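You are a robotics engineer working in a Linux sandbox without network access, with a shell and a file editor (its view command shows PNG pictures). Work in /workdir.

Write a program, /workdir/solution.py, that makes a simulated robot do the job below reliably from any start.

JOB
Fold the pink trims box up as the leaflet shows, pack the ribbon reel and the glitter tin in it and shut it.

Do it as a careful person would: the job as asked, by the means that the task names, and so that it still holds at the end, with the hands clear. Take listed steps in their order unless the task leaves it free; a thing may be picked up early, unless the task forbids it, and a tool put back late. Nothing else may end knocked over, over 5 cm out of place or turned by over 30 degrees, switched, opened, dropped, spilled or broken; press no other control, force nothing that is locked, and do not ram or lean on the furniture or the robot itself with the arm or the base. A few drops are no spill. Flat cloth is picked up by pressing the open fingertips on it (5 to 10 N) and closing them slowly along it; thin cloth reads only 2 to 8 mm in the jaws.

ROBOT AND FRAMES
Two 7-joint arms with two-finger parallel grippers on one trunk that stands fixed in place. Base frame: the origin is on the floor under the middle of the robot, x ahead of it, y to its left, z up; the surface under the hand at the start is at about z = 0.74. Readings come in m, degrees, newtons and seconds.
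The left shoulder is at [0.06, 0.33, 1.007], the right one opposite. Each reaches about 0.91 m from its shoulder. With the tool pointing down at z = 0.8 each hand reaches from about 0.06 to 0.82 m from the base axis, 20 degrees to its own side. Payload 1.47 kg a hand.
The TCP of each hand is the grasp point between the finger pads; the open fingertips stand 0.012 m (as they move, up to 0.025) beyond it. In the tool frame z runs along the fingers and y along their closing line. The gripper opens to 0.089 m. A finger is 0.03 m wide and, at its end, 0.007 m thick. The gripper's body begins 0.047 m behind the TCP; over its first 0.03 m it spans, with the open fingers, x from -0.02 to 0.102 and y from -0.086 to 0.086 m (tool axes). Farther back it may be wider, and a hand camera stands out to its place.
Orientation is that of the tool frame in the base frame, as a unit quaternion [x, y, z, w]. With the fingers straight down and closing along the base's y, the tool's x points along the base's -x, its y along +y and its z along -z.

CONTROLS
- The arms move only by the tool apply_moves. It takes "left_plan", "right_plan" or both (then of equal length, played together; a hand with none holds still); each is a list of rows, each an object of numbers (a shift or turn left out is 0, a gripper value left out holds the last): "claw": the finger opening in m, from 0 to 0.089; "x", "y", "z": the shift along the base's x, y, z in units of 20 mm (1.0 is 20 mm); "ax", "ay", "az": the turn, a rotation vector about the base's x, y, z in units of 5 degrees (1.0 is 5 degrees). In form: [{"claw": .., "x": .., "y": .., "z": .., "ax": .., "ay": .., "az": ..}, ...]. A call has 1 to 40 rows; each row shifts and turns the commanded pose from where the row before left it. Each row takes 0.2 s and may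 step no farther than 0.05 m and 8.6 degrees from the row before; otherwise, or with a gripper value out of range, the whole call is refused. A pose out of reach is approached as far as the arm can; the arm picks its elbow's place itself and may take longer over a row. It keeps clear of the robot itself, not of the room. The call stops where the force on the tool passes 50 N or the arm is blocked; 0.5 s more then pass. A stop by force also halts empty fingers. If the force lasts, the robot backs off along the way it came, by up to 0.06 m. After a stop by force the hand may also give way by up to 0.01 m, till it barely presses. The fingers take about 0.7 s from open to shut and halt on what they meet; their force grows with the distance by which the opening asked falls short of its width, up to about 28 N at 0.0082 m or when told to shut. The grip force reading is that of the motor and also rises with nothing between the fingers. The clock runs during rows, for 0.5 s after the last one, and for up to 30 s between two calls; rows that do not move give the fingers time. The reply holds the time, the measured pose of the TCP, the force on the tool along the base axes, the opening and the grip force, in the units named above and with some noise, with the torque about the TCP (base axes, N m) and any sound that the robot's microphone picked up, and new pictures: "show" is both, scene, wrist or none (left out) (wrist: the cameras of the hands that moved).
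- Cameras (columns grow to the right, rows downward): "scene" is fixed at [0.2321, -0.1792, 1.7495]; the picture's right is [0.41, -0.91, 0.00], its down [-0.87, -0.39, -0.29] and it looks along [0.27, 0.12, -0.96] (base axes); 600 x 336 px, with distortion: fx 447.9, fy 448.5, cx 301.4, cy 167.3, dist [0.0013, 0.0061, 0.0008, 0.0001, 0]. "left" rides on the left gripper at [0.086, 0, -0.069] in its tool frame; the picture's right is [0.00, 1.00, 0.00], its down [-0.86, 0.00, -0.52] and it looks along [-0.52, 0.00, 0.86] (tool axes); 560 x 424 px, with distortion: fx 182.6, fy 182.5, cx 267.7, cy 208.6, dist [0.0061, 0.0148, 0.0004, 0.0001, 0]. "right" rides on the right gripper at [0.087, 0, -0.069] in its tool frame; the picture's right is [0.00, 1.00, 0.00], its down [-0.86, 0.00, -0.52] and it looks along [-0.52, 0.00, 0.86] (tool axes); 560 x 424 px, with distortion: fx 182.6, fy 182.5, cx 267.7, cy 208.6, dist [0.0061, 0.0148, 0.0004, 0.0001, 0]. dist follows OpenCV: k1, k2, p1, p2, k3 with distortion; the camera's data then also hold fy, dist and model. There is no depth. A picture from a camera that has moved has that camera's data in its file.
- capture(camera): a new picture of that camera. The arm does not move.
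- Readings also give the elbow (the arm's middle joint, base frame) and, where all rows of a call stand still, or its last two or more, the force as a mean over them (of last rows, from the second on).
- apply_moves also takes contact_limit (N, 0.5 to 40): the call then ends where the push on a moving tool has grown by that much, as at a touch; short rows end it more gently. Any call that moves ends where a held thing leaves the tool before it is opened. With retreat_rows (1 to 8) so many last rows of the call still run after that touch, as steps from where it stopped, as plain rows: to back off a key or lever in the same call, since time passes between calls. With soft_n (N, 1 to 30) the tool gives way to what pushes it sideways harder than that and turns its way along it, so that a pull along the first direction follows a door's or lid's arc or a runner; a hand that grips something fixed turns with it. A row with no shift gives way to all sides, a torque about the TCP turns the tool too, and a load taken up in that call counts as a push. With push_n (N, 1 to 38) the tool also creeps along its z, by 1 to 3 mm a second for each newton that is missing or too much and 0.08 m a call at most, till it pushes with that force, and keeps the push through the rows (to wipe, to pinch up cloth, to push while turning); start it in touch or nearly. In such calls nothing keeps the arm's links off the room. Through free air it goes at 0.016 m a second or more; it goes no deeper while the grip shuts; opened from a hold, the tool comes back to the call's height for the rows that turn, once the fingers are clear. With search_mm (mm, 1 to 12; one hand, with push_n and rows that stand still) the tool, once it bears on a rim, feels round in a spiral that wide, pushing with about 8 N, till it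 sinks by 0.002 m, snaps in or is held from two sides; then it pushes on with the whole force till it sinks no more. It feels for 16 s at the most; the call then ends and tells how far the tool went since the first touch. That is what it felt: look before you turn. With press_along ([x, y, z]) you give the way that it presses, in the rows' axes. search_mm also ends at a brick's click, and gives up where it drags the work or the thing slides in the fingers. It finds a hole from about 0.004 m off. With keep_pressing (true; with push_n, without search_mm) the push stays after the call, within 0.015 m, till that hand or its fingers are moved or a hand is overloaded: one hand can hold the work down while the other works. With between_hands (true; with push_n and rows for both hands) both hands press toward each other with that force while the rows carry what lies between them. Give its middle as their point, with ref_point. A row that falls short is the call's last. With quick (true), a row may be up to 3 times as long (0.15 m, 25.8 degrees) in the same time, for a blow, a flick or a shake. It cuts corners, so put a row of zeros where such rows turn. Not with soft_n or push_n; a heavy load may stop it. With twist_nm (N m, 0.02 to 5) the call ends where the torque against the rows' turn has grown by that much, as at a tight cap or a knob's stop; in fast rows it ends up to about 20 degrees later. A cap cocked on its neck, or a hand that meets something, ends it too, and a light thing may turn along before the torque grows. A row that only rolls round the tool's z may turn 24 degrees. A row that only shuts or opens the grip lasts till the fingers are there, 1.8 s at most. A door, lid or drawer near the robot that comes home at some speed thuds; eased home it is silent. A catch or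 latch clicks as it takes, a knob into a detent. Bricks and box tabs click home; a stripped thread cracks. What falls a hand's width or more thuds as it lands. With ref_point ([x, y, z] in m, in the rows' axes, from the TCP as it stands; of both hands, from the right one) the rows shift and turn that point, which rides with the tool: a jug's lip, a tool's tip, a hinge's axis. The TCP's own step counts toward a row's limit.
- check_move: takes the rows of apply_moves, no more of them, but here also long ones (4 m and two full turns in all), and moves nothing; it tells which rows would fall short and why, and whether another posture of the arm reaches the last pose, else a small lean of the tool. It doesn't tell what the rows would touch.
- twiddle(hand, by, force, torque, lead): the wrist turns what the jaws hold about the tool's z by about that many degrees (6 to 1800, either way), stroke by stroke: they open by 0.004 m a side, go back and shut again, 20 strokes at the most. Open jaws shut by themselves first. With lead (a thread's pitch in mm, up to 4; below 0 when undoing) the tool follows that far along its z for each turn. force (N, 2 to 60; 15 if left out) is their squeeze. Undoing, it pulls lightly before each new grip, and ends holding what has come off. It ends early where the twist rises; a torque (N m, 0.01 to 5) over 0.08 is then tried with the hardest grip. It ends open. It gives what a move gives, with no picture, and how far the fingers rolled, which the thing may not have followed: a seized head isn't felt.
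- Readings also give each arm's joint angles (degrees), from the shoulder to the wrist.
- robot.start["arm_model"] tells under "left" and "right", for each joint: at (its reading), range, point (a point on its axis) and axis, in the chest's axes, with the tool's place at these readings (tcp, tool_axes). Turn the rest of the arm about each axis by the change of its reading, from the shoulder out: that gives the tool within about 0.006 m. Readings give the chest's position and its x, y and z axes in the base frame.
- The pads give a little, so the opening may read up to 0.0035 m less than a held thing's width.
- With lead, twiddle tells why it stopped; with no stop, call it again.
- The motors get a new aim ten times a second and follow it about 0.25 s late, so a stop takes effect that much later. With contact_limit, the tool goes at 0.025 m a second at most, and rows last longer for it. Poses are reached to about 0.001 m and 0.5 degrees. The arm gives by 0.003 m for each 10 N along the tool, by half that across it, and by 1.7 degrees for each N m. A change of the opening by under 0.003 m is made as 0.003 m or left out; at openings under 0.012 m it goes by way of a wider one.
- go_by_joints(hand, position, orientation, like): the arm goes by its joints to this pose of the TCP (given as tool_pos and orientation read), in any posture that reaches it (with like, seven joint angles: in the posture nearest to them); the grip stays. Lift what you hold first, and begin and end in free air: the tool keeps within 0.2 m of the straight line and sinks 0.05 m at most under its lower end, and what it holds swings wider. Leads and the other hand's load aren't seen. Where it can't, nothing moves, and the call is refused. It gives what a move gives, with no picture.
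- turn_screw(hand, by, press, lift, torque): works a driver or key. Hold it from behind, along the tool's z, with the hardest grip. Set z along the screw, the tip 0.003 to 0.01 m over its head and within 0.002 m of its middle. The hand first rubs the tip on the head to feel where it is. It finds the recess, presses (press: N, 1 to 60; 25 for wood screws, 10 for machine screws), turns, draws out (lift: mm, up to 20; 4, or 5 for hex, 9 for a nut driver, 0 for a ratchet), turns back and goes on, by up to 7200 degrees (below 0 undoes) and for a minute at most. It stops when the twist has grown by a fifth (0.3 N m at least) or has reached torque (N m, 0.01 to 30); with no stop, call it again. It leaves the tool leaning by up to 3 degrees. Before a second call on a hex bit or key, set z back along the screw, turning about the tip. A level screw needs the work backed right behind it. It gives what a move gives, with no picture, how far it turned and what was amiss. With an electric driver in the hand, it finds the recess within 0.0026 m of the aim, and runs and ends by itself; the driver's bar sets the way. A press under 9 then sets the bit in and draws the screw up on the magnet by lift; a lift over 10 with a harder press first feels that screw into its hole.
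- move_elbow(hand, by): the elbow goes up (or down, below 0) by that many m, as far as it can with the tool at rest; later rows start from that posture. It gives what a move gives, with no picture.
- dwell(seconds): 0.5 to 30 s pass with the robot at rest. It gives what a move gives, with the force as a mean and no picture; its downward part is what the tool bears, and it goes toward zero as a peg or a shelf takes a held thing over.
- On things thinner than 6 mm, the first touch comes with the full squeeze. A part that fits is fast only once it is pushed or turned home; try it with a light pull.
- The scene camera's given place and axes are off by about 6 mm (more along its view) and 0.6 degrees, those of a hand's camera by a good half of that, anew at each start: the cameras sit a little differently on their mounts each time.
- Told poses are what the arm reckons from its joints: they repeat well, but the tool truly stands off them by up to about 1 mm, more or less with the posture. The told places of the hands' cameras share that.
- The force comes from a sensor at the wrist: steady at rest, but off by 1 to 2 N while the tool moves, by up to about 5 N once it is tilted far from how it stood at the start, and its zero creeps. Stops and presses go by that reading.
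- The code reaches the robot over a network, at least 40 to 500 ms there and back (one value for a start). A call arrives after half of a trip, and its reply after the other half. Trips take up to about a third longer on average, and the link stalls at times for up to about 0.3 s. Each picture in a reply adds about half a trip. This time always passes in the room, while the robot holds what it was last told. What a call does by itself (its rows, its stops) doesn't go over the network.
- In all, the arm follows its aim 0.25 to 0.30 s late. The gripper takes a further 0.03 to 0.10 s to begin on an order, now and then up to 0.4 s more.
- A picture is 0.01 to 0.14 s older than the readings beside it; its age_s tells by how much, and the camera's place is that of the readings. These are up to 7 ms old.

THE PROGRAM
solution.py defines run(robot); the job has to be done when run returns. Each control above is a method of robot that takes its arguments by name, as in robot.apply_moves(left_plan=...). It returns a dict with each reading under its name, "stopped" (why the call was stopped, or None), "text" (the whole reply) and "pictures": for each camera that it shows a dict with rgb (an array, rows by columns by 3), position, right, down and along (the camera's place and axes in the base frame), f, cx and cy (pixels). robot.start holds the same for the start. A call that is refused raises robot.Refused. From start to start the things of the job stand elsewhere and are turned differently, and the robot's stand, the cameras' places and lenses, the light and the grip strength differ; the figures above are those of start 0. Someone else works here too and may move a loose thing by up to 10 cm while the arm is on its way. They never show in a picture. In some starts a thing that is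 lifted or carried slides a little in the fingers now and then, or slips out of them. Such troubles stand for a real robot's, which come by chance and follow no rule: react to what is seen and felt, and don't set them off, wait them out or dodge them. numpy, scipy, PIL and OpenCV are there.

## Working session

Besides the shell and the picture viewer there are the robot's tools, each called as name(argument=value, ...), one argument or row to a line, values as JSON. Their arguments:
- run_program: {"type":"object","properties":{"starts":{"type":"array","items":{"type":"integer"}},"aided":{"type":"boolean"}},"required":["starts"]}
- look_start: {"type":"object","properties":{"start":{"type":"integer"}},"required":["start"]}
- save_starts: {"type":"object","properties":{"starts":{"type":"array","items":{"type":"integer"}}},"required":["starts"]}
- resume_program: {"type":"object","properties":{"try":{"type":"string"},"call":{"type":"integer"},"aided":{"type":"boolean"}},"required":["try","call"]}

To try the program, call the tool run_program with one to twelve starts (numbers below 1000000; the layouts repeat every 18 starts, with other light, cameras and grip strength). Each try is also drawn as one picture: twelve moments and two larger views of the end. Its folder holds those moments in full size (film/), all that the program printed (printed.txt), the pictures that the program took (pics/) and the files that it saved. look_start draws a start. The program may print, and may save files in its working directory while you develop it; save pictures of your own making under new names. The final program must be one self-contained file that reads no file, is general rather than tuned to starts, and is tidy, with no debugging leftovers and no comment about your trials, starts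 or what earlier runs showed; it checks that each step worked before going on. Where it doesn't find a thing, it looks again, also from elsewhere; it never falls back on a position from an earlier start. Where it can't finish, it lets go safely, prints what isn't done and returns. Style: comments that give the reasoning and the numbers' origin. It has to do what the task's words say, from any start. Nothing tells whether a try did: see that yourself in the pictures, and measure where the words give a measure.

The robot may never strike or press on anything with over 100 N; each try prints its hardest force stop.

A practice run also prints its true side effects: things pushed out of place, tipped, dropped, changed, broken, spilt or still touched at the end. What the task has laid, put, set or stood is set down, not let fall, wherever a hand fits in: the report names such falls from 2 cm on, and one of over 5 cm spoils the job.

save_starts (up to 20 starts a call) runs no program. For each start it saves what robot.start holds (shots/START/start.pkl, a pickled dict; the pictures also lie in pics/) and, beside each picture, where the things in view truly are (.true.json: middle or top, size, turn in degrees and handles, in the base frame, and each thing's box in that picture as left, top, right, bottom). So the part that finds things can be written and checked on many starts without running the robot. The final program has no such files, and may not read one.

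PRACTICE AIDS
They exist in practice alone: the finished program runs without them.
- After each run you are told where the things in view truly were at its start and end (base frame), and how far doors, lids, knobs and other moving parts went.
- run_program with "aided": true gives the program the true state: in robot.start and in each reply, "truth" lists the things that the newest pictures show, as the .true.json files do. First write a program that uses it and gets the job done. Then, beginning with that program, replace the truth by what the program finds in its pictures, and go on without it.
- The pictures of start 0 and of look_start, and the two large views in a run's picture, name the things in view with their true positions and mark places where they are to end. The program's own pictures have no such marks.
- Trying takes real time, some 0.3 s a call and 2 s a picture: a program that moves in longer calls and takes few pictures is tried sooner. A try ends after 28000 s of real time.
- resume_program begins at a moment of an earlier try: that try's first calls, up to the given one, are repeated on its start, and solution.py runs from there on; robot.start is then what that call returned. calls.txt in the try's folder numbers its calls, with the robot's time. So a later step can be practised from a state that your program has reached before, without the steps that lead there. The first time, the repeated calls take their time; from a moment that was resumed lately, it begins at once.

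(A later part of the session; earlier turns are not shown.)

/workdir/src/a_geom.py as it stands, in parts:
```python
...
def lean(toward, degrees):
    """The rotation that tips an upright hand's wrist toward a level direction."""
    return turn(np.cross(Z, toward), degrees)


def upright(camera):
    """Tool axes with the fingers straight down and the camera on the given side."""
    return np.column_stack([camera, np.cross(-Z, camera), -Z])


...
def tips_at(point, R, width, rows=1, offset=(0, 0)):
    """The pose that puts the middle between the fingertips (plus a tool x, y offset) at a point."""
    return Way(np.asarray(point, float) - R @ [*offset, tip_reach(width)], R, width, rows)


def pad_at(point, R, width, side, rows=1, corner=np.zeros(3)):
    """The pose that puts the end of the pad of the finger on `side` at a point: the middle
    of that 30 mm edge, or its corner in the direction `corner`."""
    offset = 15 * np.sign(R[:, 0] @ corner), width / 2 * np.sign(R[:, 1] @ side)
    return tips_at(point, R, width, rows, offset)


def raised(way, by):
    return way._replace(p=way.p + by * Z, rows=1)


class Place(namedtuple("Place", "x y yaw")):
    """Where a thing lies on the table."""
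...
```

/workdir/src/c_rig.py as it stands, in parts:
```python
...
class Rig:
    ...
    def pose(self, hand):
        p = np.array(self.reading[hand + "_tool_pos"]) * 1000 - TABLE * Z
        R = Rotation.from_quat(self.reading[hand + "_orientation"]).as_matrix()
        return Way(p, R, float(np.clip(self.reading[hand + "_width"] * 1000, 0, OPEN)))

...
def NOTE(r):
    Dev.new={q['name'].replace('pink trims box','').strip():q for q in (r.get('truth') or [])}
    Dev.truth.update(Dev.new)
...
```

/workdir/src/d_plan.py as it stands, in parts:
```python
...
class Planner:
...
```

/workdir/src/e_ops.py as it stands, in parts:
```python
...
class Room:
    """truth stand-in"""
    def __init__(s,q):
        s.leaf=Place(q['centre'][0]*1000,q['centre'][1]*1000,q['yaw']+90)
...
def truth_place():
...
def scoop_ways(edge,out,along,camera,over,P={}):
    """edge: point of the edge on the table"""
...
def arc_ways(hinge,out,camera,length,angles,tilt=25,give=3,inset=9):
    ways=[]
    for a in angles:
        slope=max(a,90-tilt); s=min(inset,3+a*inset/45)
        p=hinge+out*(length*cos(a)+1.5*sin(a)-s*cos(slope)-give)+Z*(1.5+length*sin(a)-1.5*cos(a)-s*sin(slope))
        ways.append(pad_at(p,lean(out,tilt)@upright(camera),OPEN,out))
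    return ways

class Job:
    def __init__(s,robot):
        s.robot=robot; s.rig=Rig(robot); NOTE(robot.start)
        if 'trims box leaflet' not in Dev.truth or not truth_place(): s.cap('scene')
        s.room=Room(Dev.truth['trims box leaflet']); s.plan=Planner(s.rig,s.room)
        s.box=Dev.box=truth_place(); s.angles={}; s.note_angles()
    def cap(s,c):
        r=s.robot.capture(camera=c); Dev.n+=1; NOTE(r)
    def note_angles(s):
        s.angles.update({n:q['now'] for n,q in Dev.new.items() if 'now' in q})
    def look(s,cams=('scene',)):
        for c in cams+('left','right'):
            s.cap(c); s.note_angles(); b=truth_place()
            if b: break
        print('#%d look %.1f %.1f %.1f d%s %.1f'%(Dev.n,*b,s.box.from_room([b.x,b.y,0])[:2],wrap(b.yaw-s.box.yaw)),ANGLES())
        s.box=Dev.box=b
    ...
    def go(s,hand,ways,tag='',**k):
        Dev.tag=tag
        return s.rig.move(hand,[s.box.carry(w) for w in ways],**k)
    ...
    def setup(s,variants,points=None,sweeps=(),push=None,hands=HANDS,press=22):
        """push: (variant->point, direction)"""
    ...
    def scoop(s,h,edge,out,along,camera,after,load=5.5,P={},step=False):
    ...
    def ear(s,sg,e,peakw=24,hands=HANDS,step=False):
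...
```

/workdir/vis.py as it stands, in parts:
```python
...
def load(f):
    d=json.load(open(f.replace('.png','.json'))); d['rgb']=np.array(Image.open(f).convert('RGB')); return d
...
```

View /workdir/runs/032_start0/film.png

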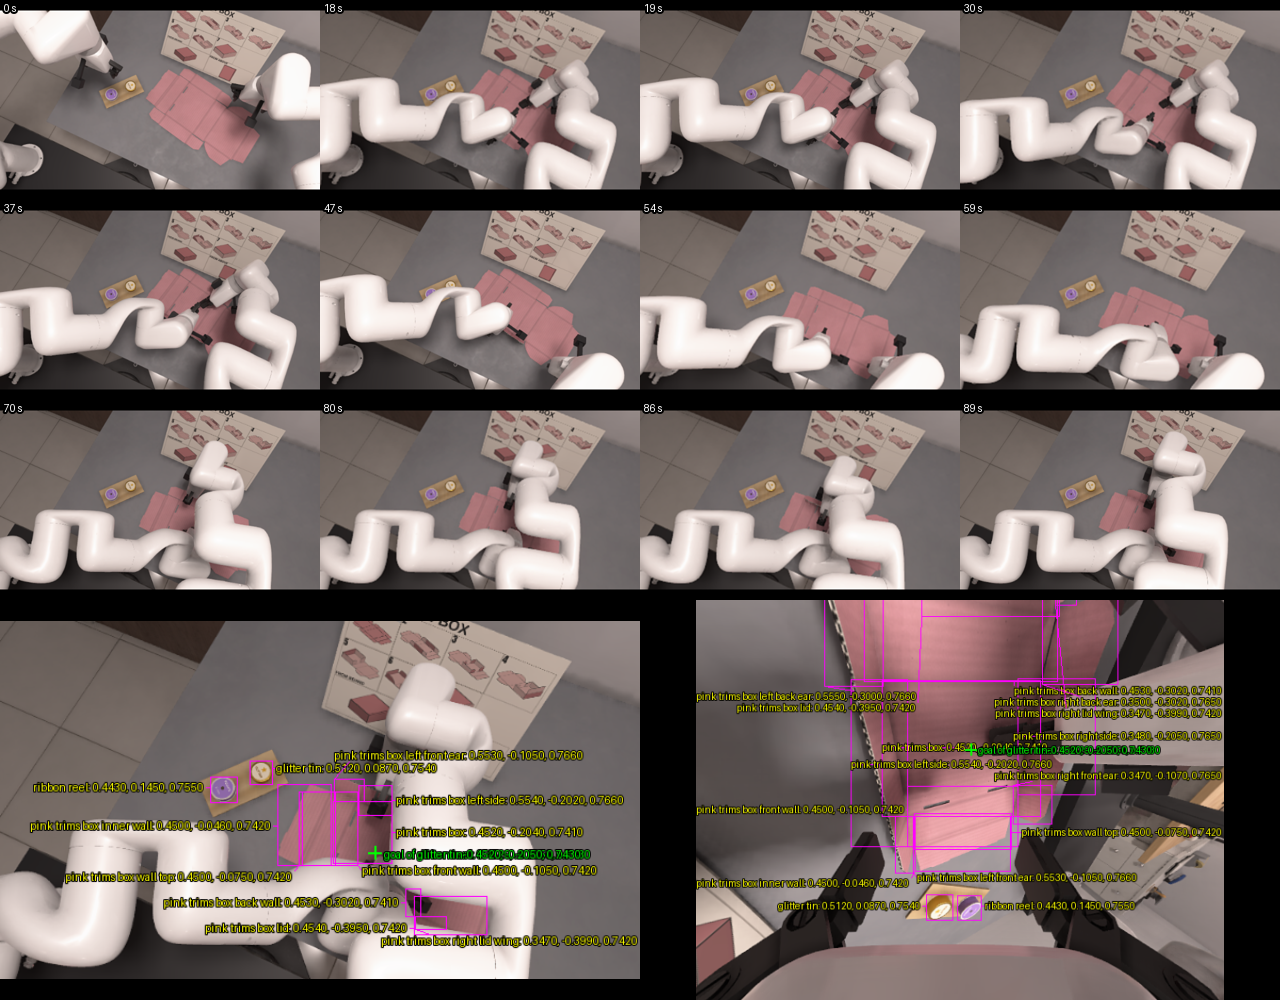

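```bash
cd /workdir; python3 - <<'E'
import re
s=open('src/e_ops.py').read()
s=s.replace("""        s.robot=robot; s.rig=Rig(robot); NOTE(robot.start)
        if 'trims box leaflet' not in Dev.truth or not truth_place(): s.cap('scene')
        s.room=Room(Dev.truth['trims box leaflet']); s.plan=Planner(s.rig,s.room)
        s.box=Dev.box=truth_place(); s.angles={}; s.note_angles()
""","""        s.robot=robot; Dev.n=n0
        if 'left_tool_pos' not in robot.start: robot.start.update(robot.dwell(seconds=0.5)); Dev.n+=1
        s.rig=Rig(robot); NOTE(robot.start); s.angles=dict(angles or {}); s.note_angles()
        if n0:
            import json
            for q in json.load(open('/workdir/shots/%d/pics/000_scene.true.json'%start)):
                if 'leaflet' in q['name']: Dev.truth[q['name']]=q
        s.box=truth_place() or Place(0,0,0)
        if 'trims box leaflet' not in Dev.truth or not truth_place(): s.look()
        s.room=Room(Dev.truth['trims box leaflet']); s.plan=Planner(s.rig,s.room); Dev.box=s.box
""").replace("def __init__(s,robot):\n        s.robot","def __init__(s,robot,n0=0,start=0,angles=None):\n        s.robot")
open('src/e_ops.py','w').write(s)
E
ls shots/0 shots/0/pics; head -c 600 shots/0/pics/*scene*.true.json; tail -5 runs/032_start0/calls.txt
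cat > solution.py <<'E'
import sys,os; sys.path.insert(0,'/workdir/src')
from e_ops import *
def run(robot):
    j=Job(robot,51)
    j.ear(-1,-1,step=True)
E
```

```text
shots/0:
pics
start.pkl

shots/0/pics:
000_left.json
000_left.png
000_left.true.json
000_right.json
000_right.png
000_right.true.json
000_scene.json
000_scene.png
000_scene.true.json
{"time_s": 0.0, "things": [{"name": "pink trims box", "centre": [0.537, -0.191, 0.741], "size": [0.183, 0.143, 0.003], "yaw": 168.0, "tilt": 0, "foot_top_z": [0.74, 0.743], "box": [310, 135, 405, 231]}, {"name": "ribbon reel", "centre": [0.443, 0.145, 0.755], "size": [0.052, 0.052, 0.018], "yaw": -130.0, "tilt": 0, "foot_top_z": [0.746, 0.764], "box": [197, 146, 222, 170]}, {"name": "pink trims box inside", "top": [0.536, -0.193, 0.743], "size": [0.156, 0.106], "yaw": 168.0}, {"name": "glitter tin", "centre": [0.512, 0.087, 0.754], "size": [0.048, 0.048, 0.017], "yaw": -130.0, "tilt": 0, "foot47 82.5 s apply_moves
48 83.7 s apply_moves
49 86.1 s apply_moves
50 88.3 s apply_moves
51 88.6 s capture
```

```bash
cd /workdir; sed -i "s/000_scene.true.json'%start)):/000_scene.true.json'%start))['things']:/" src/e_ops.py; grep -n "things" src/e_ops.py
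```

```text
53:            for q in json.load(open('/workdir/shots/%d/pics/000_scene.true.json'%start))['things']:
```

resume_program(
  try="032_start0",
  call=51,
  aided=true,
)

```text
start 0: the program ran to its end; ended at 127 s after 22 calls; force stops 0; side effects: trims box is still touched; picture: runs/033_start0/film.png
truly, at the start (base frame, m): pink trims box middle [0.537, -0.191, 0.741], turned 168.0 degrees; ribbon reel middle [0.443, 0.145, 0.755], turned -130.0 degrees; pink trims box inside top [0.536, -0.193, 0.743], turned 168.0 degrees; glitter tin middle [0.512, 0.087, 0.754], turned -130.0 degrees; pink trims box left lid wing middle [0.6, -0.404, 0.741], turned to 0.0 degrees (shut 90.0, open 0.0); pink trims box lid middle [0.496, -0.378, 0.741], turned to 0.0 degrees (shut 90.0, open 0.0); pink trims box back wall middle [0.516, -0.287, 0.741], turned to -0.0 degrees (shut 90.0, open 0.0); pink trims box left back ear middle [0.631, -0.312, 0.741], turned to 0.0 degrees (shut 90.0, open 0.0); pink trims box lid flap middle [0.477, -0.465, 0.741], turned to 0.0 degrees (shut 90.0, open 0.0); pink trims box right lid wing middle [0.391, -0.359, 0.741], turned to 0.0 degrees (shut 90.0, open 0.0); pink trims box left side middle [0.652, -0.217, 0.741], turned to -0.0 degrees (shut 90.0, open 0.0); ribbon board middle [0.477, 0.116, 0.743], turned -130.0 degrees; pink trims box right back ear middle [0.4, -0.262, 0.741], turned to 0.0 degrees (shut 90.0, open 0.0); pink trims box right side middle [0.421, -0.166, 0.741], turned to -0.0 degrees (shut 90.0, open 0.0); trims box leaflet middle [0.807, -0.179, 0.873], turned -92.0 degrees; pink trims box right front ear middle [0.442, -0.071, 0.741], turned to -0.0 degrees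 (shut 90.0, open 0.0)
truly, at the end (base frame, m): pink trims box middle [0.453, -0.204, 0.741], turned -179.0 degrees; ribbon reel middle [0.443, 0.145, 0.755], turned -130.0 degrees; pink trims box inside top [0.453, -0.206, 0.743], turned -179.0 degrees; glitter tin middle [0.512, 0.087, 0.754], turned -130.0 degrees; pink trims box right side middle [0.35, -0.206, 0.765], turned to 63.9 degrees (shut 90.0, open 0.0); pink trims box left front ear middle [0.527, -0.134, 0.778], turned to 89.3 degrees (shut 90.0, open 0.0); pink trims box right front ear middle [0.348, -0.108, 0.765], turned to -0.0 degrees (shut 90.0, open 0.0); pink trims box front wall middle [0.451, -0.106, 0.742], turned to 0.0 degrees (shut 90.0, open 0.0); pink trims box wall top middle [0.45, -0.076, 0.742], turned to -0.0 degrees (shut 90.0, open 0.0); pink trims box left side middle [0.555, -0.202, 0.766], turned to 65.4 degrees (shut 90.0, open 0.0); pink trims box right back ear middle [0.352, -0.303, 0.765], turned to 0.1 degrees (shut 90.0, open 0.0); pink trims box back wall middle [0.455, -0.302, 0.741], turned to 0.0 degrees (shut 90.0, open 0.0); pink trims box inner wall middle [0.45, -0.046, 0.742], turned to -0.0 degrees (shut 90.0, open 0.0); pink trims box left back ear middle [0.557, -0.299, 0.766], turned to 0.1 degrees (shut 90.0, open 0.0); pink trims box lid middle [0.457, -0.395, 0.742], turned to -0.0 degrees (shut 90.0, open 0.0); pink trims box right lid wing middle [0.35, -0.4, 0.742], turned to 0.0 degrees (shut 90.0, open 0.0)
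truly, parts that move: pink trims box left lid wing turns from 90 (shut) to 0 (open) degrees: 0 at the start, 0 to 0 on the way, 0 at the end; pink trims box lid turns from 90 (shut) to 0 (open) degrees: 0 at the start, -0.1 to 0 on the way, -0 at the end; pink trims box back wall turns from 90 (shut) to 0 (open) degrees: -0 at the start, -0 to 0.1 on the way, 0 at the end; pink trims box left back ear turns from 90 (shut) to 0 (open) degrees: 0 at the start, 0 to 0.1 on the way, 0.1 at the end; pink trims box lid flap turns from 90 (shut) to 0 (open) degrees: 0 at the start, 0 to 0 on the way, 0 at the end; pink trims box right lid wing turns from 90 (shut) to 0 (open) degrees: 0 at the start, 0 to 0 on the way, 0 at the end; pink trims box left side turns from 90 (shut) to 0 (open) degrees: -0 at the start, -0 to 128.3 on the way, 65.4 at the end; pink trims box right back ear turns from 90 (shut) to 0 (open) degrees: 0 at the start, 0 to 0.1 on the way, 0.1 at the end
plan right var 0 sw 0 -35 score 27 stand [ 40.4 -34.8   6.4] z[-30. -17. -94.] x[ -3.  98. -17.]
#57 hold l tip[ 39.5 -33.1   4.7] e[-1.2  1.9 -0.1] F[ 1.4 -0.9 14.2] w0
#60 look 452.3 -204.2 -179.3 d[-0.6  0.8] -0.1 LS=65 RS=64
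#61  r tip[-151.7 -106.    22.4] e[ 0.4 -0.2  0.5] F[-0.1 -0.3  0.1] w20 LS=65 RS=64
#62  r tip[-114.6 -105.7   22. ] e[0.5 0.1 0.1] F[-0.9 -0.3 -0.3] w20 LFE=11 LS=86 RS=64
#63  r tip[-114.6 -104.6   22.4] e[ 0.4 -0.7  0.4] F[-1.  -1.4  0.5] w60 LFE=38 LS=90 RS=64
#64  r tip[-97.4 -95.5  22.4] e[0.5 0.3 0.4] F[-0.8 -0.9  0.4] w60 LFE=71 LS=88 RS=64
#65  r tip[-86.5 -78.2  22.2] e[ 0.4 -0.2  0.2] F[-0.4 -0.9  0.3] w60 LFE=98 LS=76 RS=64
#66  r tip[-83.7 -55.1  21.9] e[ 0.4  0.  -0.1] F[ 0.7 -0.5  0.1] w60 LFE=124 LS=69 RS=64
#67  r tip[-87.6 -29.9  22.2] e[0.4 0.1 0.2] F[ 0.7 -0.   0.2] w60 LFE=138 LS=64 RS=64
#68  r tip[-84.7 -28.2  22.2] e[ 0.2 -0.2  0.2] F[-0.6 -0.8 -0.6] w24 LFE=160 LS=86 RS=64
#69  r tip[-84.9 -28.   22.4] e[-0.   0.   0.4] F[-0.5  0.  -0.6] w24 LFE=160 LS=86 RS=64
#70  r tip[-85.4 -35.2  22.3] e[ 0.6 -0.2  0.2] F[0.9 0.4 0.8] w60 LFE=136 LS=66 RS=64
#71  r tip[-83.9 -65.2  21.8] e[ 0.1 -0.2 -0.3] F[-0.3  0.5  0.1] w60 LFE=114 LS=67 RS=64
#73 look 452.6 -204.0 -178.8 d[-0.4 -0.2] 0.5 LFE=89 LS=65 RS=64
```

```bash
cd /workdir; cat >> src/e_ops.py <<'E'
    def wall(s,step=False):
        out=-V; V_=[]; D=[]
        for t,c in product((U,-U),(U,-U)):
            hinge=WALL_HINGE*out; edge=FRONT_EDGE*out
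            near,ld,under=scoop_ways(edge,out,t,c,5)
            V_.append(near[1:]+under[:2]+arc_ways(hinge,out,c,111,[50,90])+[pad_at([0,-30,45],lean(out,10)@upright(c),OPEN,out)]); D.append((hinge,edge,t,c))
        h,i=s.setup(V_,[(u,v,3) for u in (-20,0,20) for v in (30,50)],[{'front wall':90}],([d[1] for d in D],-out))
        hinge,edge,t,c=D[i]
        s.scoop(h,edge,out,t,c,arc_ways(hinge,out,c,111,[8,12,16,22,30],give=2),load=4,step=step)
        for w in arc_ways(hinge,out,c,109,[45,60,75,90],give=1): s.go(h,[w],show='wrist')
        s.h,s.c=h,c
E
cat > solution.py <<'E'
import sys,os; sys.path.insert(0,'/workdir/src')
from e_ops import *
def run(robot):
    j=Job(robot,73)
    j.ear(-1,1); j.ear(1,-1); j.ear(1,1)
    j.wall(step=True)
E
```

```text
(no output)
```

resume_program(
  try="033_start0",
  call=73,
  aided=true,
)

```text
start 0: the program ran to its end; ended at 262 s after 66 calls; force stops 0; side effects: trims box is still touched; trims box inner is still touched; picture: runs/034_start0/film.png
truly, at the start (base frame, m): pink trims box middle [0.537, -0.191, 0.741], turned 168.0 degrees; ribbon reel middle [0.443, 0.145, 0.755], turned -130.0 degrees; pink trims box inside top [0.536, -0.193, 0.743], turned 168.0 degrees; glitter tin middle [0.512, 0.087, 0.754], turned -130.0 degrees; pink trims box left lid wing middle [0.6, -0.404, 0.741], turned to 0.0 degrees (shut 90.0, open 0.0); pink trims box lid middle [0.496, -0.378, 0.741], turned to 0.0 degrees (shut 90.0, open 0.0); pink trims box back wall middle [0.516, -0.287, 0.741], turned to -0.0 degrees (shut 90.0, open 0.0); pink trims box left back ear middle [0.631, -0.312, 0.741], turned to 0.0 degrees (shut 90.0, open 0.0); pink trims box lid flap middle [0.477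, -0.465, 0.741], turned to 0.0 degrees (shut 90.0, open 0.0); pink trims box right lid wing middle [0.391, -0.359, 0.741], turned to 0.0 degrees (shut 90.0, open 0.0); pink trims box left side middle [0.652, -0.217, 0.741], turned to -0.0 degrees (shut 90.0, open 0.0); ribbon board middle [0.477, 0.116, 0.743], turned -130.0 degrees; pink trims box right back ear middle [0.4, -0.262, 0.741], turned to 0.0 degrees (shut 90.0, open 0.0); pink trims box right side middle [0.421, -0.166, 0.741], turned to -0.0 degrees (shut 90.0, open 0.0); trims box leaflet middle [0.807, -0.179, 0.873], turned -92.0 degrees; pink trims box right front ear middle [0.442, -0.071, 0.741], turned to -0.0 degrees (shut 90.0, open 0.0)
truly, at the end (base frame, m): pink trims box middle [0.455, -0.207, 0.741], turned -180.0 degrees; ribbon reel middle [0.443, 0.145, 0.755], turned -130.0 degrees; pink trims box inside top [0.455, -0.209, 0.743], turned -180.0 degrees; pink trims box inner wall middle [0.455, -0.134, 0.827], turned to 6.0 degrees (shut 90.0, open 0.0); pink trims box left back ear middle [0.538, -0.277, 0.78], turned to 85.8 degrees (shut 90.0, open 0.0); pink trims box back wall middle [0.455, -0.305, 0.741], turned to 0.1 degrees (shut 90.0, open 0.0); pink trims box left side middle [0.562, -0.207, 0.763], turned to 54.4 degrees (shut 90.0, open 0.0); pink trims box front wall middle [0.455, -0.133, 0.768], turned to 84.6 degrees (shut 90.0, open 0.0); pink trims box right back ear middle [0.378, -0.276, 0.778], turned to 87.7 degrees (shut 90.0, open 0.0); pink trims box left front ear middle [0.538, -0.138, 0.78], turned to 89.1 degrees (shut 90.0, open 0.0); pink trims box right front ear middle [0.378, -0.138, 0.778], turned to 88.0 degrees (shut 90.0, open 0.0); pink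 trims box right side middle [0.351, -0.207, 0.765], turned to 63.5 degrees (shut 90.0, open 0.0); pink trims box lid middle [0.455, -0.398, 0.742], turned to -0.1 degrees (shut 90.0, open 0.0); pink trims box left lid wing middle [0.562, -0.401, 0.742], turned to 0.0 degrees (shut 90.0, open 0.0); pink trims box right lid wing middle [0.348, -0.401, 0.742], turned to 0.0 degrees (shut 90.0, open 0.0); pink trims box lid flap middle [0.455, -0.487, 0.742], turned to -0.0 degrees (shut 90.0, open 0.0)
truly, parts that move: pink trims box left lid wing turns from 90 (shut) to 0 (open) degrees: 0 at the start, 0 to 0 on the way, 0 at the end; pink trims box lid turns from 90 (shut) to 0 (open) degrees: 0 at the start, -0.1 to 0 on the way, -0.1 at the end; pink trims box back wall turns from 90 (shut) to 0 (open) degrees: -0 at the start, -0 to 0.1 on the way, 0.1 at the end; pink trims box left back ear turns from 90 (shut) to 0 (open) degrees: 0 at the start, 0 to 161.2 on the way, 85.8 at the end; pink trims box lid flap turns from 90 (shut) to 0 (open) degrees: 0 at the start, 0 to 0 on the way, -0 at the end; pink trims box right lid wing turns from 90 (shut) to 0 (open) degrees: 0 at the start, 0 to 0 on the way, 0 at the end; pink trims box left side turns from 90 (shut) to 0 (open) degrees: -0 at the start, -0 to 90.4 on the way, 54.4 at the end; pink trims box right back ear turns from 90 (shut) to 0 (open) degrees: 0 at the start, 0 to 161.7 on the way, 87.7 at the end
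p[ 85.5 -28.5  21.9] e[ 0.5 -0.6 -0. ] F[-0.  -0.1 -0.8] w24 LBE=86 LFE=89 LS=66 RFE=162 RS=84
#102 look 454.9 -205.7 179.4 d[ 0.3 -0.9] -0.6 LBE=86 LFE=89 LS=66 RFE=88 RS=64
plan left var 0 sw 0 35 score 15 stand [-31.4 -42.5  10.8] z[ 35. -60. -72.] x[-93. -12. -35.]
#107 hold r tip[-31.7 -42.3   8.9] e[-3.2 -1.1  0.1] F[-1.3 -1.4 12.3] w0
#111 look 454.8 -206.0 179.5 d[0.1 0.3] 0.0 LBE=86 LFE=89 LS=66 RFE=88 RS=64
#112 ear l tip[85.4 27.8 21.4] e[ 0.4 -0.2 -0.6] F[ 0.7  0.6 -1.2] w24 LBE=86 LFE=89 LS=66 RBE=162 RFE=88 RS=84
#115 look 454.6 -206.6 179.8 d[0.1 0.6] 0.3 LBE=86 LFE=89 LS=66 RBE=88 RFE=88 RS=64
plan left var 0 sw 65 35 score 16 stand [-16.5  52.    6. ] z[ 60.  35. -72.] x[-50.  87.   0.]
#122 hold r tip[-17.4  51.4   6.1] e[-2.5 -0.2  0. ] F[ 2.3  0.3 21.6] w0
#125 look 454.9 -206.6 180.0 d[-0.3 -0. ] 0.2 LBE=86 LFE=89 LS=54 RBE=88 RFE=88 RS=64
#127 load l tip[   4.4 -139.9    8.7] e[ 0.7 -3.   0.1] F[ 0.9 -3.7  1.9] w89
#128  l tip[   2.8 -139.2   14.1] e[-0.6 -2.8  0.2] F[-0.6 -2.3  1.1] w89 FW=2 IW=1 LBE=86 LFE=89 LS=54 RBE=88 RFE=88 RS=64 WT=1
#129  l tip[  -2.7 -141.4   21.8] e[-1.  -2.3  0.4] F[-1.5 -2.7  1.3] w89 FW=3 IW=1 LBE=86 LFE=89 LS=54 RBE=88 RFE=88 RS=64 WT=1
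#130  l tip[  -0.7 -140.2   22.6] e[ 0.7 -2.7 -2. ] F[ 0.3 -4.1 -1.1] w89 FW=3 IW=1 LBE=86 LFE=89 LS=54 RBE=88 RFE=88 RS=64 WT=1
#131  l tip[   0.7 -138.2   30.1] e[ 0.8 -0.8 -0.1] F[ 0.4 -2.7 -0.9] w89 FW=6 IW=3 LBE=86 LFE=89 LS=54 RBE=88 RFE=88 RS=64 WT=3
#132  l tip[   0.6 -136.9   36.6] e[ 0.7 -1.1 -0.4] F[ 0.5 -1.8 -1.2] w89 FW=8 IW=4 LBE=86 LFE=89 LS=54 RBE=88 RFE=88 RS=64 WT=4
#133  l tip[   0.4 -134.9   43.4] e[ 0.5 -1.1 -0.4] F[ 0.6 -2.5 -1. ] w89 FW=10 IW=6 LBE=86 LFE=89 LS=54 RBE=88 RFE=88 RS=64 WT=7
#134  l tip[   0.4 -131.    53.8] e[ 0.5 -1.4  0. ] F[ 0.1 -2.2 -1.1] w89 FW=14 IW=8 LBE=86 LFE=89 LS=54 RBE=88 RFE=88 RS=64 WT=8
#135  l tip[  -0.1 -124.    65.9] e[-0.  -1.6 -0.5] F[-0.1 -2.6 -0.9] w89 FW=20 IW=10 LBE=86 LFE=89 LS=54 RBE=88 RFE=88 RS=64 WT=11
#136  l tip[   0.3 -105.8   88.3] e[ 0.4 -1.2  0.1] F[ 0.2 -1.4 -1.3] w89 FW=36 IW=9 LBE=86 LFE=89 LS=54 RBE=88 RFE=88 RS=64 WT=10
#137  l tip[  0.8 -83.1 105.4] e[ 0.9 -0.9 -0.4] F[ 0.8 -0.6 -1.2] w89 FW=53 IW=8 LBE=86 LFE=89 LS=54 RBE=88 RFE=88 RS=64 WT=8
#138  l tip[ -0.2 -58.3 116.3] e[-0.  -0.7 -0.3] F[-0.3 -0.8 -1. ] w89 FW=69 IW=6 LBE=86 LFE=89 LS=54 RBE=88 RFE=88 RS=64 WT=7
#139  l tip[  0.3 -32.1 120.7] e[ 0.4 -0.3  0.3] F[ 0.5 -0.6 -1.1] w89 FW=84 IW=6 LBE=86 LFE=89 LS=54 RBE=88 RFE=88 RS=64 WT=7
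```

```bash
cd /workdir; ls runs/034_start0/pics | tail -8; ls runs/034_start0/film; head -20 runs/034_start0/printed.txt | cut -c1-220; cat mont.py
```

```text
165_left.json
165_left.png
166_left.json
166_left.png
167_left.json
167_left.png
168_left.json
168_left.png
00_88s.png
01_103s.png
02_116s.png
03_127s.png
04_145s.png
05_158s.png
06_167s.png
07_182s.png
08_203s.png
09_220s.png
10_242s.png
11_262s.png
plan right var 0 sw 0 0 score 29 stand [33.7 30.5  6.4] z[-34.   0. -94.] x[-47.  87.  17.]
#81 hold l tip[33.3 32.6  5.2] e[-0.9  2.2  0.1] F[ 0.   0.6 13.7] w0
#84 look 453.6 -204.9 -178.8 d[-1.  1.] 0.0 LFE=89 LS=65 RS=64
#85 ear r tip[-85.1  28.3  21.8] e[-0.1  0.2 -0.2] F[-0.3  0.  -0.1] w24 LBE=161 LFE=89 LS=86 RS=64
#88 look 455.1 -207.0 -180.0 d[-1.5  2.1] -1.2 LBE=86 LFE=89 LS=66 RS=64
plan left var 0 sw 0 0 score 29 stand [-40.4 -34.8   6.4] z[ 30. -17. -94.] x[ -3. -98.  17.]
#94 hold r tip[-41.3 -34.7   5.5] e[-2.9 -0.3  0.2] F[ 0.9 -0.  13.4] w0
#95  l tip[ 37.2  25.4 103.7] e[  2.   -4.6 -24.3] F[-0.1  0.5 -0.5] w0 :: left hand out of reach, approached as far as the arm can: row 1 (row 1: the arm would meet the other arm; short by 0.012 m and 0.0 degrees)
#98 look 455.1 -206.6 -180.0 d[-0.  -0.4] 0.0 LBE=86 LFE=89 LS=66 RS=64
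#99 ear l tip[ 85.5 -28.5  21.9] e[ 0.5 -0.6 -0. ] F[-0.  -0.1 -0.8] w24 LBE=86 LFE=89 LS=66 RFE=162 RS=84
#102 look 454.9 -205.7 179.4 d[ 0.3 -0.9] -0.6 LBE=86 LFE=89 LS=66 RFE=88 RS=64
plan left var 0 sw 0 35 score 15 stand [-31.4 -42.5  10.8] z[ 35. -60. -72.] x[-93. -12. -35.]
#107 hold r tip[-31.7 -42.3   8.9] e[-3.2 -1.1  0.1] F[-1.3 -1.4 12.3] w0
#111 look 454.8 -206.0 179.5 d[0.1 0.3] 0.0 LBE=86 LFE=89 LS=66 RFE=88 RS=64
#112 ear l tip[85.4 27.8 21.4] e[ 0.4 -0.2 -0.6] F[ 0.7  0.6 -1.2] w24 LBE=86 LFE=89 LS=66 RBE=162 RFE=88 RS=84
#115 look 454.6 -206.6 179.8 d[0.1 0.6] 0.3 LBE=86 LFE=89 LS=66 RBE=88 RFE=88 RS=64
plan left var 0 sw 65 35 score 16 stand [-16.5  52.    6. ] z[ 60.  35. -72.] x[-50.  87.   0.]
#122 hold r tip[-17.4  51.4   6.1] e[-2.5 -0.2  0. ] F[ 2.3  0.3 21.6] w0
#125 look 454.9 -206.6 180.0 d[-0.3 -0. ] 0.2 LBE=86 LFE=89 LS=54 RBE=88 RFE=88 RS=64
#127 load l tip[   4.4 -139.9    8.7] e[ 0.7 -3.   0.1] F[ 0.9 -3.7  1.9] w89
import sys
from PIL import Image, ImageDraw
def mont(files,out,cols=3,scale=1,flip=False):
    ims=[Image.open(f).convert('RGB') for f in files]
    if flip: ims=[i.rotate(180) for i in ims]
    ims=[i.resize((int(i.width*scale),int(i.height*scale)),Image.LANCZOS) for i in ims]
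    w=max(i.width for i in ims);h=max(i.height for i in ims)
    W=Image.new('RGB',(w*min(cols,len(ims)),h*((len(ims)+cols-1)//cols)))
    for k,i in enumerate(ims):
        d=ImageDraw.Draw(i); d.text((3,3),files[k].split('/')[-1],fill=(255,255,0))
        W.paste(i,((k%cols)*w,(k//cols)*h))
    W.save(out)
if __name__=='__main__':
    out,cols,scale,flip=sys.argv[1],int(sys.argv[2]),float(sys.argv[3]),int(sys.argv[4])
    mont(sys.argv[5:],out,cols,scale,flip)
```

View /workdir/runs/034_start0/film.png

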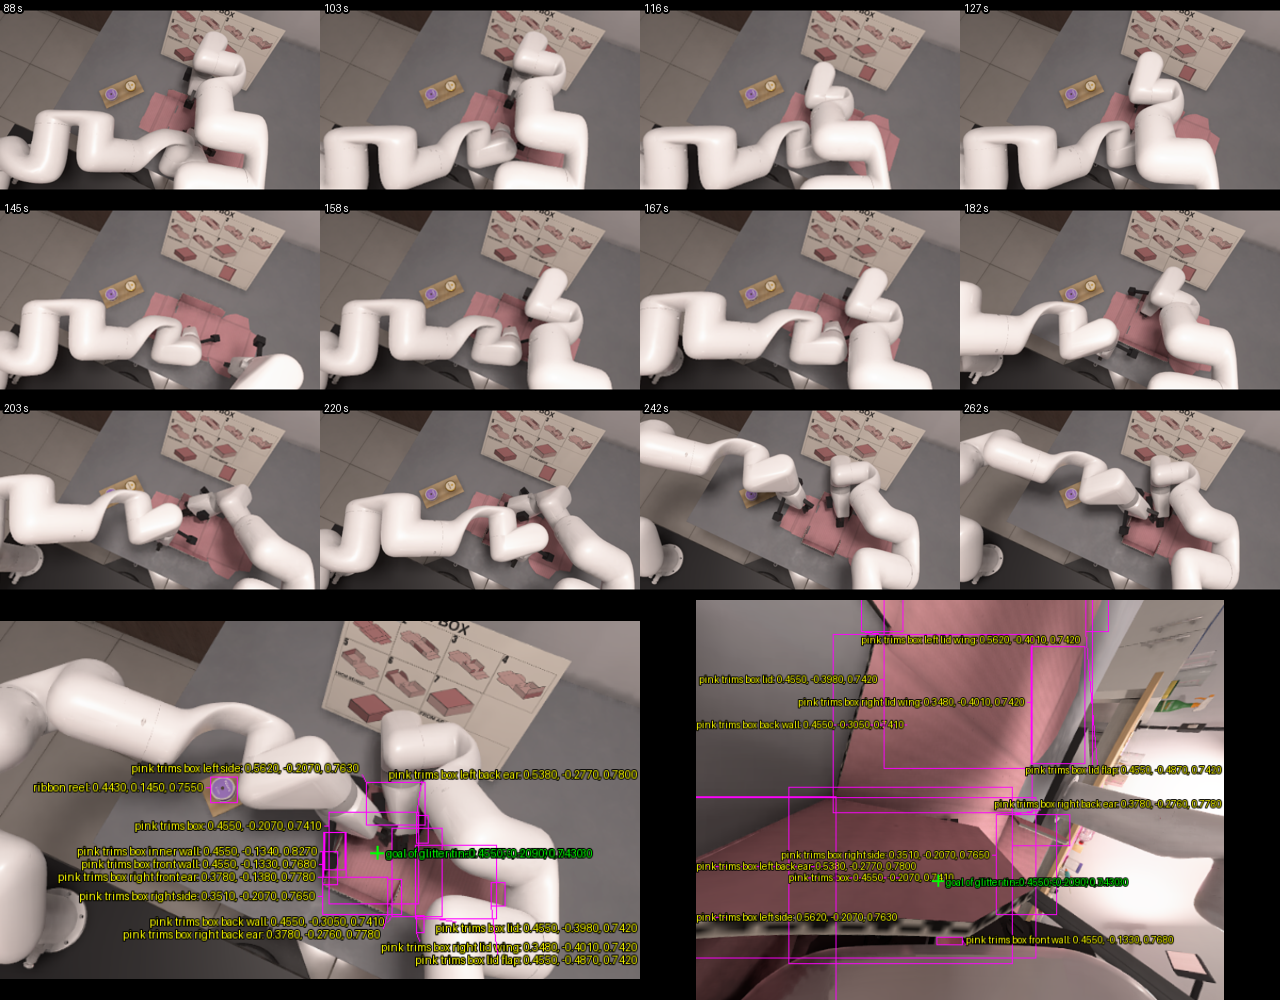

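```bash
cd /workdir; cat >> src/e_ops.py <<'E'

def roll_ways(c,r=38):
    out=-V; W=[]
    def inner(v,z,tilt,w,rows=1): return pad_at([0,v-2.5,z],lean(out,tilt)@upright(c),w,V,rows)
    W+=[inner(-178,60,25,62),inner(-150,66,25,62,2)]
    for a in (60,75,90): W.append(inner(-71.5-92*cos(a)-4*sin(a),1.5+92*sin(a)-2*cos(a),25,62,2))
    for b,tilt,w in ((20,25,62),(40,25,62),(60,22,62),(75,18,62),(90,14,58),(110,9,50),(130,4,40),(150,0,30),(165,0,21)):
        v=-71.5+7.2*sin(b/2)+r*sin(b)-3*cos(b); z=54.3+7.2*cos(b/2)+r*cos(b)+2*sin(b)
        W.append(inner(v,z,tilt,w,3))
    W.append(tips_at([0,-67.9,18],upright(c),13,4))
    W.append(tips_at([0,-67.9,18],upright(c),0,5))
    return W
E
cat > solution.py <<'E'
import sys,os; sys.path.insert(0,'/workdir/src')
from e_ops import *
def run(robot):
    j=Job(robot,139); h='left'
    c=np.sign(j.rig.pose(h).R[:,0]@j.box.R@U)*U
    W=roll_ways(c)
    back=arc_ways(-71.5*V,-V,c,109,[75,60,45,30],give=-3)
    j.go(h,back+[raised(back[-1],45),raised(W[0],35)._replace(width=OPEN),W[0]._replace(rows=3)],show='wrist')
    for w in W[1:]: j.go(h,[w],show='wrist')
    j.go(h,[W[-1]._replace(width=40,rows=4),raised(W[-1],80)._replace(width=40)],show='both')
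E
```

```text
(no output)
```

resume_program(
  try="034_start0",
  call=139,
  aided=true,
)

```text
start 0: the program ran to its end; ended at 294 s after 17 calls; force stops 0; side effects: trims box is still touched; trims box inner is still touched; picture: runs/035_start0/film.png
truly, at the start (base frame, m): pink trims box middle [0.537, -0.191, 0.741], turned 168.0 degrees; ribbon reel middle [0.443, 0.145, 0.755], turned -130.0 degrees; pink trims box inside top [0.536, -0.193, 0.743], turned 168.0 degrees; glitter tin middle [0.512, 0.087, 0.754], turned -130.0 degrees; pink trims box left lid wing middle [0.6, -0.404, 0.741], turned to 0.0 degrees (shut 90.0, open 0.0); pink trims box lid middle [0.496, -0.378, 0.741], turned to 0.0 degrees (shut 90.0, open 0.0); pink trims box back wall middle [0.516, -0.287, 0.741], turned to -0.0 degrees (shut 90.0, open 0.0); pink trims box left back ear middle [0.631, -0.312, 0.741], turned to 0.0 degrees (shut 90.0, open 0.0); pink trims box lid flap middle [0.477, -0.465, 0.741], turned to 0.0 degrees (shut 90.0, open 0.0); pink trims box right lid wing middle [0.391, -0.359, 0.741], turned to 0.0 degrees (shut 90.0, open 0.0); pink trims box left side middle [0.652, -0.217, 0.741], turned to -0.0 degrees (shut 90.0, open 0.0); ribbon board middle [0.477, 0.116, 0.743], turned -130.0 degrees; pink trims box right back ear middle [0.4, -0.262, 0.741], turned to 0.0 degrees (shut 90.0, open 0.0); pink trims box right side middle [0.421, -0.166, 0.741], turned to -0.0 degrees (shut 90.0, open 0.0); trims box leaflet middle [0.807, -0.179, 0.873], turned -92.0 degrees; pink trims box right front ear middle [0.442, -0.071, 0.741], turned to -0.0 degrees (shut 90.0, open 0.0)
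truly, at the end (base frame, m): pink trims box middle [0.455, -0.207, 0.741], turned 180.0 degrees; ribbon reel middle [0.443, 0.145, 0.755], turned -130.0 degrees; pink trims box inside top [0.455, -0.209, 0.743], turned 180.0 degrees; glitter tin middle [0.512, 0.087, 0.754], turned -130.0 degrees; pink trims box inner wall middle [0.455, -0.121, 0.822], turned to 34.1 degrees (shut 90.0, open 0.0); pink trims box left back ear middle [0.539, -0.278, 0.78], turned to 85.8 degrees (shut 90.0, open 0.0); pink trims box back wall middle [0.455, -0.305, 0.741], turned to 0.1 degrees (shut 90.0, open 0.0); pink trims box front wall middle [0.455, -0.126, 0.766], turned to 68.1 degrees (shut 90.0, open 0.0); pink trims box left side middle [0.562, -0.207, 0.763], turned to 53.0 degrees (shut 90.0, open 0.0); pink trims box right front ear middle [0.378, -0.138, 0.778], turned to 88.1 degrees (shut 90.0, open 0.0); pink trims box left front ear middle [0.539, -0.139, 0.78], turned to 89.3 degrees (shut 90.0, open 0.0); pink trims box right back ear middle [0.378, -0.277, 0.778], turned to 87.7 degrees (shut 90.0, open 0.0); pink trims box right side middle [0.351, -0.207, 0.765], turned to 63.4 degrees (shut 90.0, open 0.0); pink trims box lid middle [0.455, -0.398, 0.742], turned to -0.1 degrees (shut 90.0, open 0.0); pink trims box left lid wing middle [0.562, -0.402, 0.742], turned to 0.0 degrees (shut 90.0, open 0.0); pink trims box right lid wing middle [0.348, -0.402, 0.742], turned to 0.0 degrees (shut 90.0, open 0.0)
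truly, parts that move: pink trims box left lid wing turns from 90 (shut) to 0 (open) degrees: 0 at the start, 0 to 0 on the way, 0 at the end; pink trims box lid turns from 90 (shut) to 0 (open) degrees: 0 at the start, -0.1 to 0 on the way, -0.1 at the end; pink trims box back wall turns from 90 (shut) to 0 (open) degrees: -0 at the start, -0 to 0.2 on the way, 0.1 at the end; pink trims box left back ear turns from 90 (shut) to 0 (open) degrees: 0 at the start, 0 to 161.2 on the way, 85.8 at the end; pink trims box lid flap turns from 90 (shut) to 0 (open) degrees: 0 at the start, 0 to 0 on the way, -0 at the end; pink trims box right lid wing turns from 90 (shut) to 0 (open) degrees: 0 at the start, 0 to 0 on the way, 0 at the end; pink trims box left side turns from 90 (shut) to 0 (open) degrees: -0 at the start, -0 to 85.7 on the way, 53 at the end; pink trims box right back ear turns from 90 (shut) to 0 (open) degrees: 0 at the start, 0 to 161.7 on the way, 87.7 at the end
#140  l tip[   0.5 -208.4   46.4] e[ 0.5  0.1 -0.6] F[ 0.1  0.8 -0.4] w62 FW=40 IW=1 LBE=86 LFE=89 LS=54 RBE=88 RFE=88 RS=64 WT=1
#141  l tip[  -0.9 -181.1   53.7] e[-0.8 -0.7  0.6] F[ 0.3 -1.7  1.4] w62 FW=40 IW=2 LBE=86 LFE=89 LS=54 RBE=88 RFE=88 RS=64 WT=2
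#142  l tip[  -0.9 -151.9   68.3] e[-0.8 -0.4  0.8] F[-2.1 -1.5  1.6] w64 FW=53 IW=2 LBE=86 LFE=89 LS=54 RBE=88 RFE=88 RS=64 WT=2
#143  l tip[  -0.4 -129.8   77.7] e[-0.4  0.   0.5] F[-1.2 -1.4  1.9] w64 FW=63 IW=2 LBE=86 LFE=89 LS=54 RBE=88 RFE=88 RS=64 WT=3
#144  l tip[  -0.1 -106.    82.1] e[-0.1  0.2  1.2] F[-1.8 -1.   2.8] w64 FW=73 IW=4 LBE=86 LFE=89 LS=54 RBE=88 RFE=88 RS=64 WT=4
#145  l tip[  0.2 -90.5  86.3] e[0.4 0.3 1.1] F[-0.  -0.7  2.6] w64 FW=81 IW=5 LBE=86 LFE=89 LS=54 RBE=88 RFE=88 RS=64 WT=5
#146  l tip[ -0.4 -76.   81.7] e[-0.2  1.7  2.7] F[-0.4  0.   4.1] w65 FW=83 IW=8 LBE=86 LFE=89 LS=54 RBE=88 RFE=88 RS=64 WT=9
#147  l tip[ -0.4 -66.9  73.1] e[-0.3  1.1  2.5] F[-0.1 -0.4  3.2] w66 FW=84 IW=8 LBE=86 LFE=89 LS=54 RBE=88 RFE=88 RS=64 WT=9
#148  l tip[ -0.4 -62.4  65.5] e[-0.3  0.9  2.3] F[-0.  -0.1  3.3] w66 FW=86 IW=8 LBE=86 LFE=89 LS=54 RBE=88 RFE=88 RS=64 WT=9
#149  l tip[ -0.1 -58.   58.3] e[0.  1.2 2.8] F[-0.2  0.1  4. ] w63 FW=89 IW=8 LBE=86 LFE=91 LS=54 RBE=88 RFE=90 RS=64 WT=8
#150  l tip[ -0.4 -50.4  57.7] e[-0.2  5.6 13. ] F[-0.1  1.1 17.4] w57 FW=94 IW=8 LBE=86 LFE=99 LS=54 RBE=88 RFE=99 RS=64 WT=7
#151  l tip[ -0.9 -51.5  56.5] e[-0.5  4.4 21. ] F[ 5.6 -9.8 30. ] w57 FW=93 IW=11 LBE=86 LFE=98 LS=54 RBE=88 RFE=98 RS=63 WT=10
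#152  l tip[ -1.5 -54.6  54.2] e[-1.   5.1 26.4] F[  8.8 -12.7  40.2] w58 FW=88 IW=18 LBE=86 LFE=94 LS=54 RBE=88 RFE=93 RS=63 WT=13
#153  l tip[ -1.7 -60.6  46.1] e[-1.2  3.6 21.7] F[  7.6 -11.7  33.1] w66 FW=77 IW=42 LBE=86 LFE=89 LS=53 RBE=88 RFE=88 RS=63 WT=12
#154  l tip[ -1.2 -65.2  35.3] e[-1.   2.6 10.2] F[ 1.2 -3.5 15.6] w72 FW=69 IW=61 LBE=86 LFE=89 LS=53 RBE=88 RFE=88 RS=63 WT=15
#155  l tip[ -1.2 -65.5  35.1] e[-1.   2.3 10.8] F[ 1.2 -4.3 16.3] w72 FW=68 IW=61 LBE=86 LFE=89 LS=53 RBE=88 RFE=88 RS=63 WT=15
#156  l tip[ -0.6 -67.   87.9] e[ -0.4   0.8 -10.7] F[-0.2  0.1  0.1] w42 FW=70 IW=34 LBE=86 LFE=89 LS=53 RBE=88 RFE=88 RS=63 WT=4 :: stopped in row 7 (left hand): the held thing left the tool; the commanded pose is now the measured one
```

```bash
cd /workdir; ls runs/035_start0/pics/*.png | head -30; python3 mont.py tmp/m.png 3 0.8 0 $(ls runs/035_start0/pics/*left.png | sed -n '1p;2p;3p;5p;9p;13p')
```

```text
runs/035_start0/pics/174_left.png
runs/035_start0/pics/175_left.png
runs/035_start0/pics/177_left.png
runs/035_start0/pics/178_left.png
runs/035_start0/pics/179_left.png
runs/035_start0/pics/180_left.png
runs/035_start0/pics/181_left.png
runs/035_start0/pics/182_left.png
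runs/035_start0/pics/183_left.png
runs/035_start0/pics/184_left.png
runs/035_start0/pics/185_left.png
runs/035_start0/pics/187_left.png
runs/035_start0/pics/188_left.png
runs/035_start0/pics/189_left.png
runs/035_start0/pics/190_left.png
runs/035_start0/pics/191_left.png
runs/035_start0/pics/192_left.png
runs/035_start0/pics/193_left.png
runs/035_start0/pics/193_scene.png
```

View /workdir/tmp/m.png

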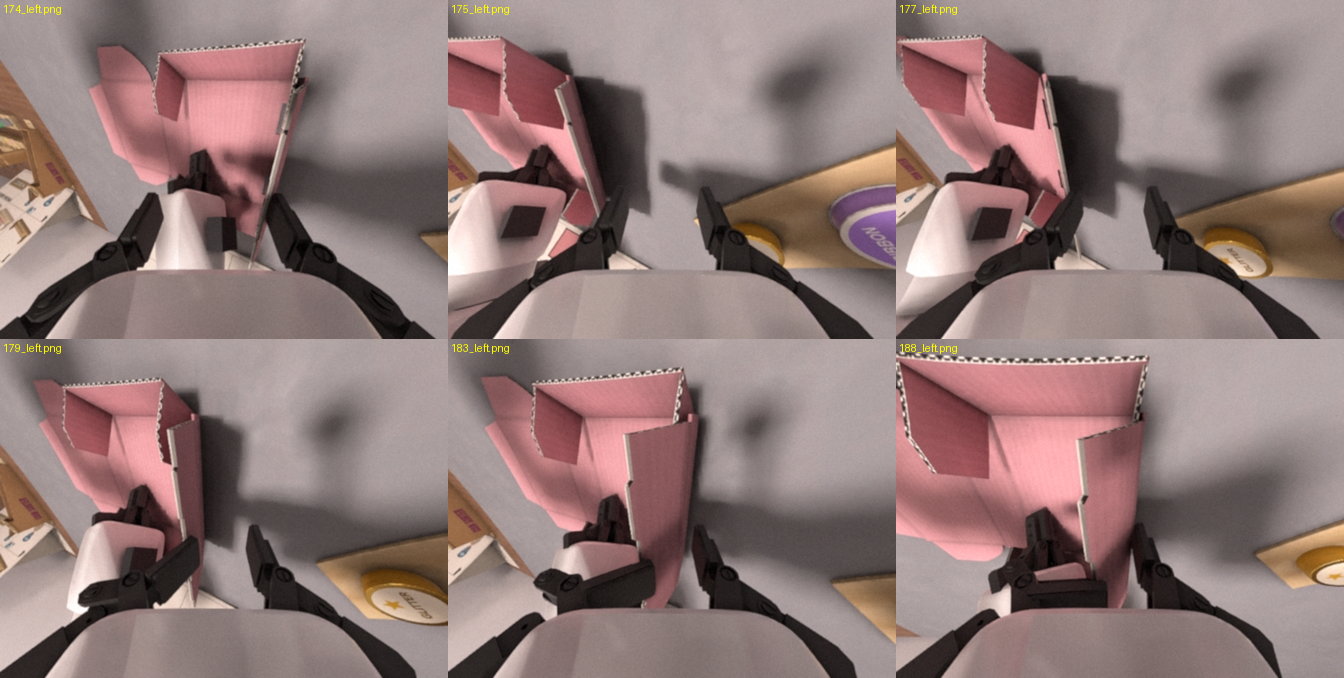

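```bash
cd /workdir
python3 - <<'E'
s=open('src/e_ops.py').read()
s=s[:s.index('def roll_ways')]
s+='''def roll_ways(c,r=40):
    out=-V; W=[]
    def at(b,tilt,w,side,rows):
        v=-71.5+7.2*sin(b/2)+r*sin(b)-1.5*cos(b); z=54.3+7.2*cos(b/2)+r*cos(b)+1.5*sin(b)
        return pad_at([0,v,z],lean(out,tilt)@upright(c),w,side,rows)
    W+=[[at(b,25,OPEN,out,2)] for b in (20,40,60,78)]
    W.append([at(78,t,w,out,1) for t,w in zip(np.linspace(23,12,9),np.linspace(80,0,9))]+[at(78,10,0,out,2)])
    W.append([at(92,-4,0,out,4)])
    W.append([at(92,-4,w,V,1) for w in np.linspace(14,70,8)]+[at(92,-4,70,V,2)])
    W+=[[at(b,0,w,V,3)] for b,w in ((110,62),(130,46),(150,32),(165,22))]
    W.append([tips_at([0,-67.9,18],upright(c),13,4)])
    W.append([tips_at([0,-67.9,18],upright(c),0,5)])
    return W
'''
open('src/e_ops.py','w').write(s)
E
cat > solution.py <<'E'
import sys,os; sys.path.insert(0,'/workdir/src')
from e_ops import *
def run(robot):
    j=Job(robot,139); h='left'
    c=np.sign(j.rig.pose(h).R[:,0]@j.box.R@U)*U
    W=roll_ways(c)
    for w in W: j.go(h,w,show='wrist')
    w=W[-1][0]
    j.go(h,[w._replace(width=40,rows=4)]); j.go(h,[raised(w,80)._replace(width=40)],show='both')
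E
```

```text
(no output)
```

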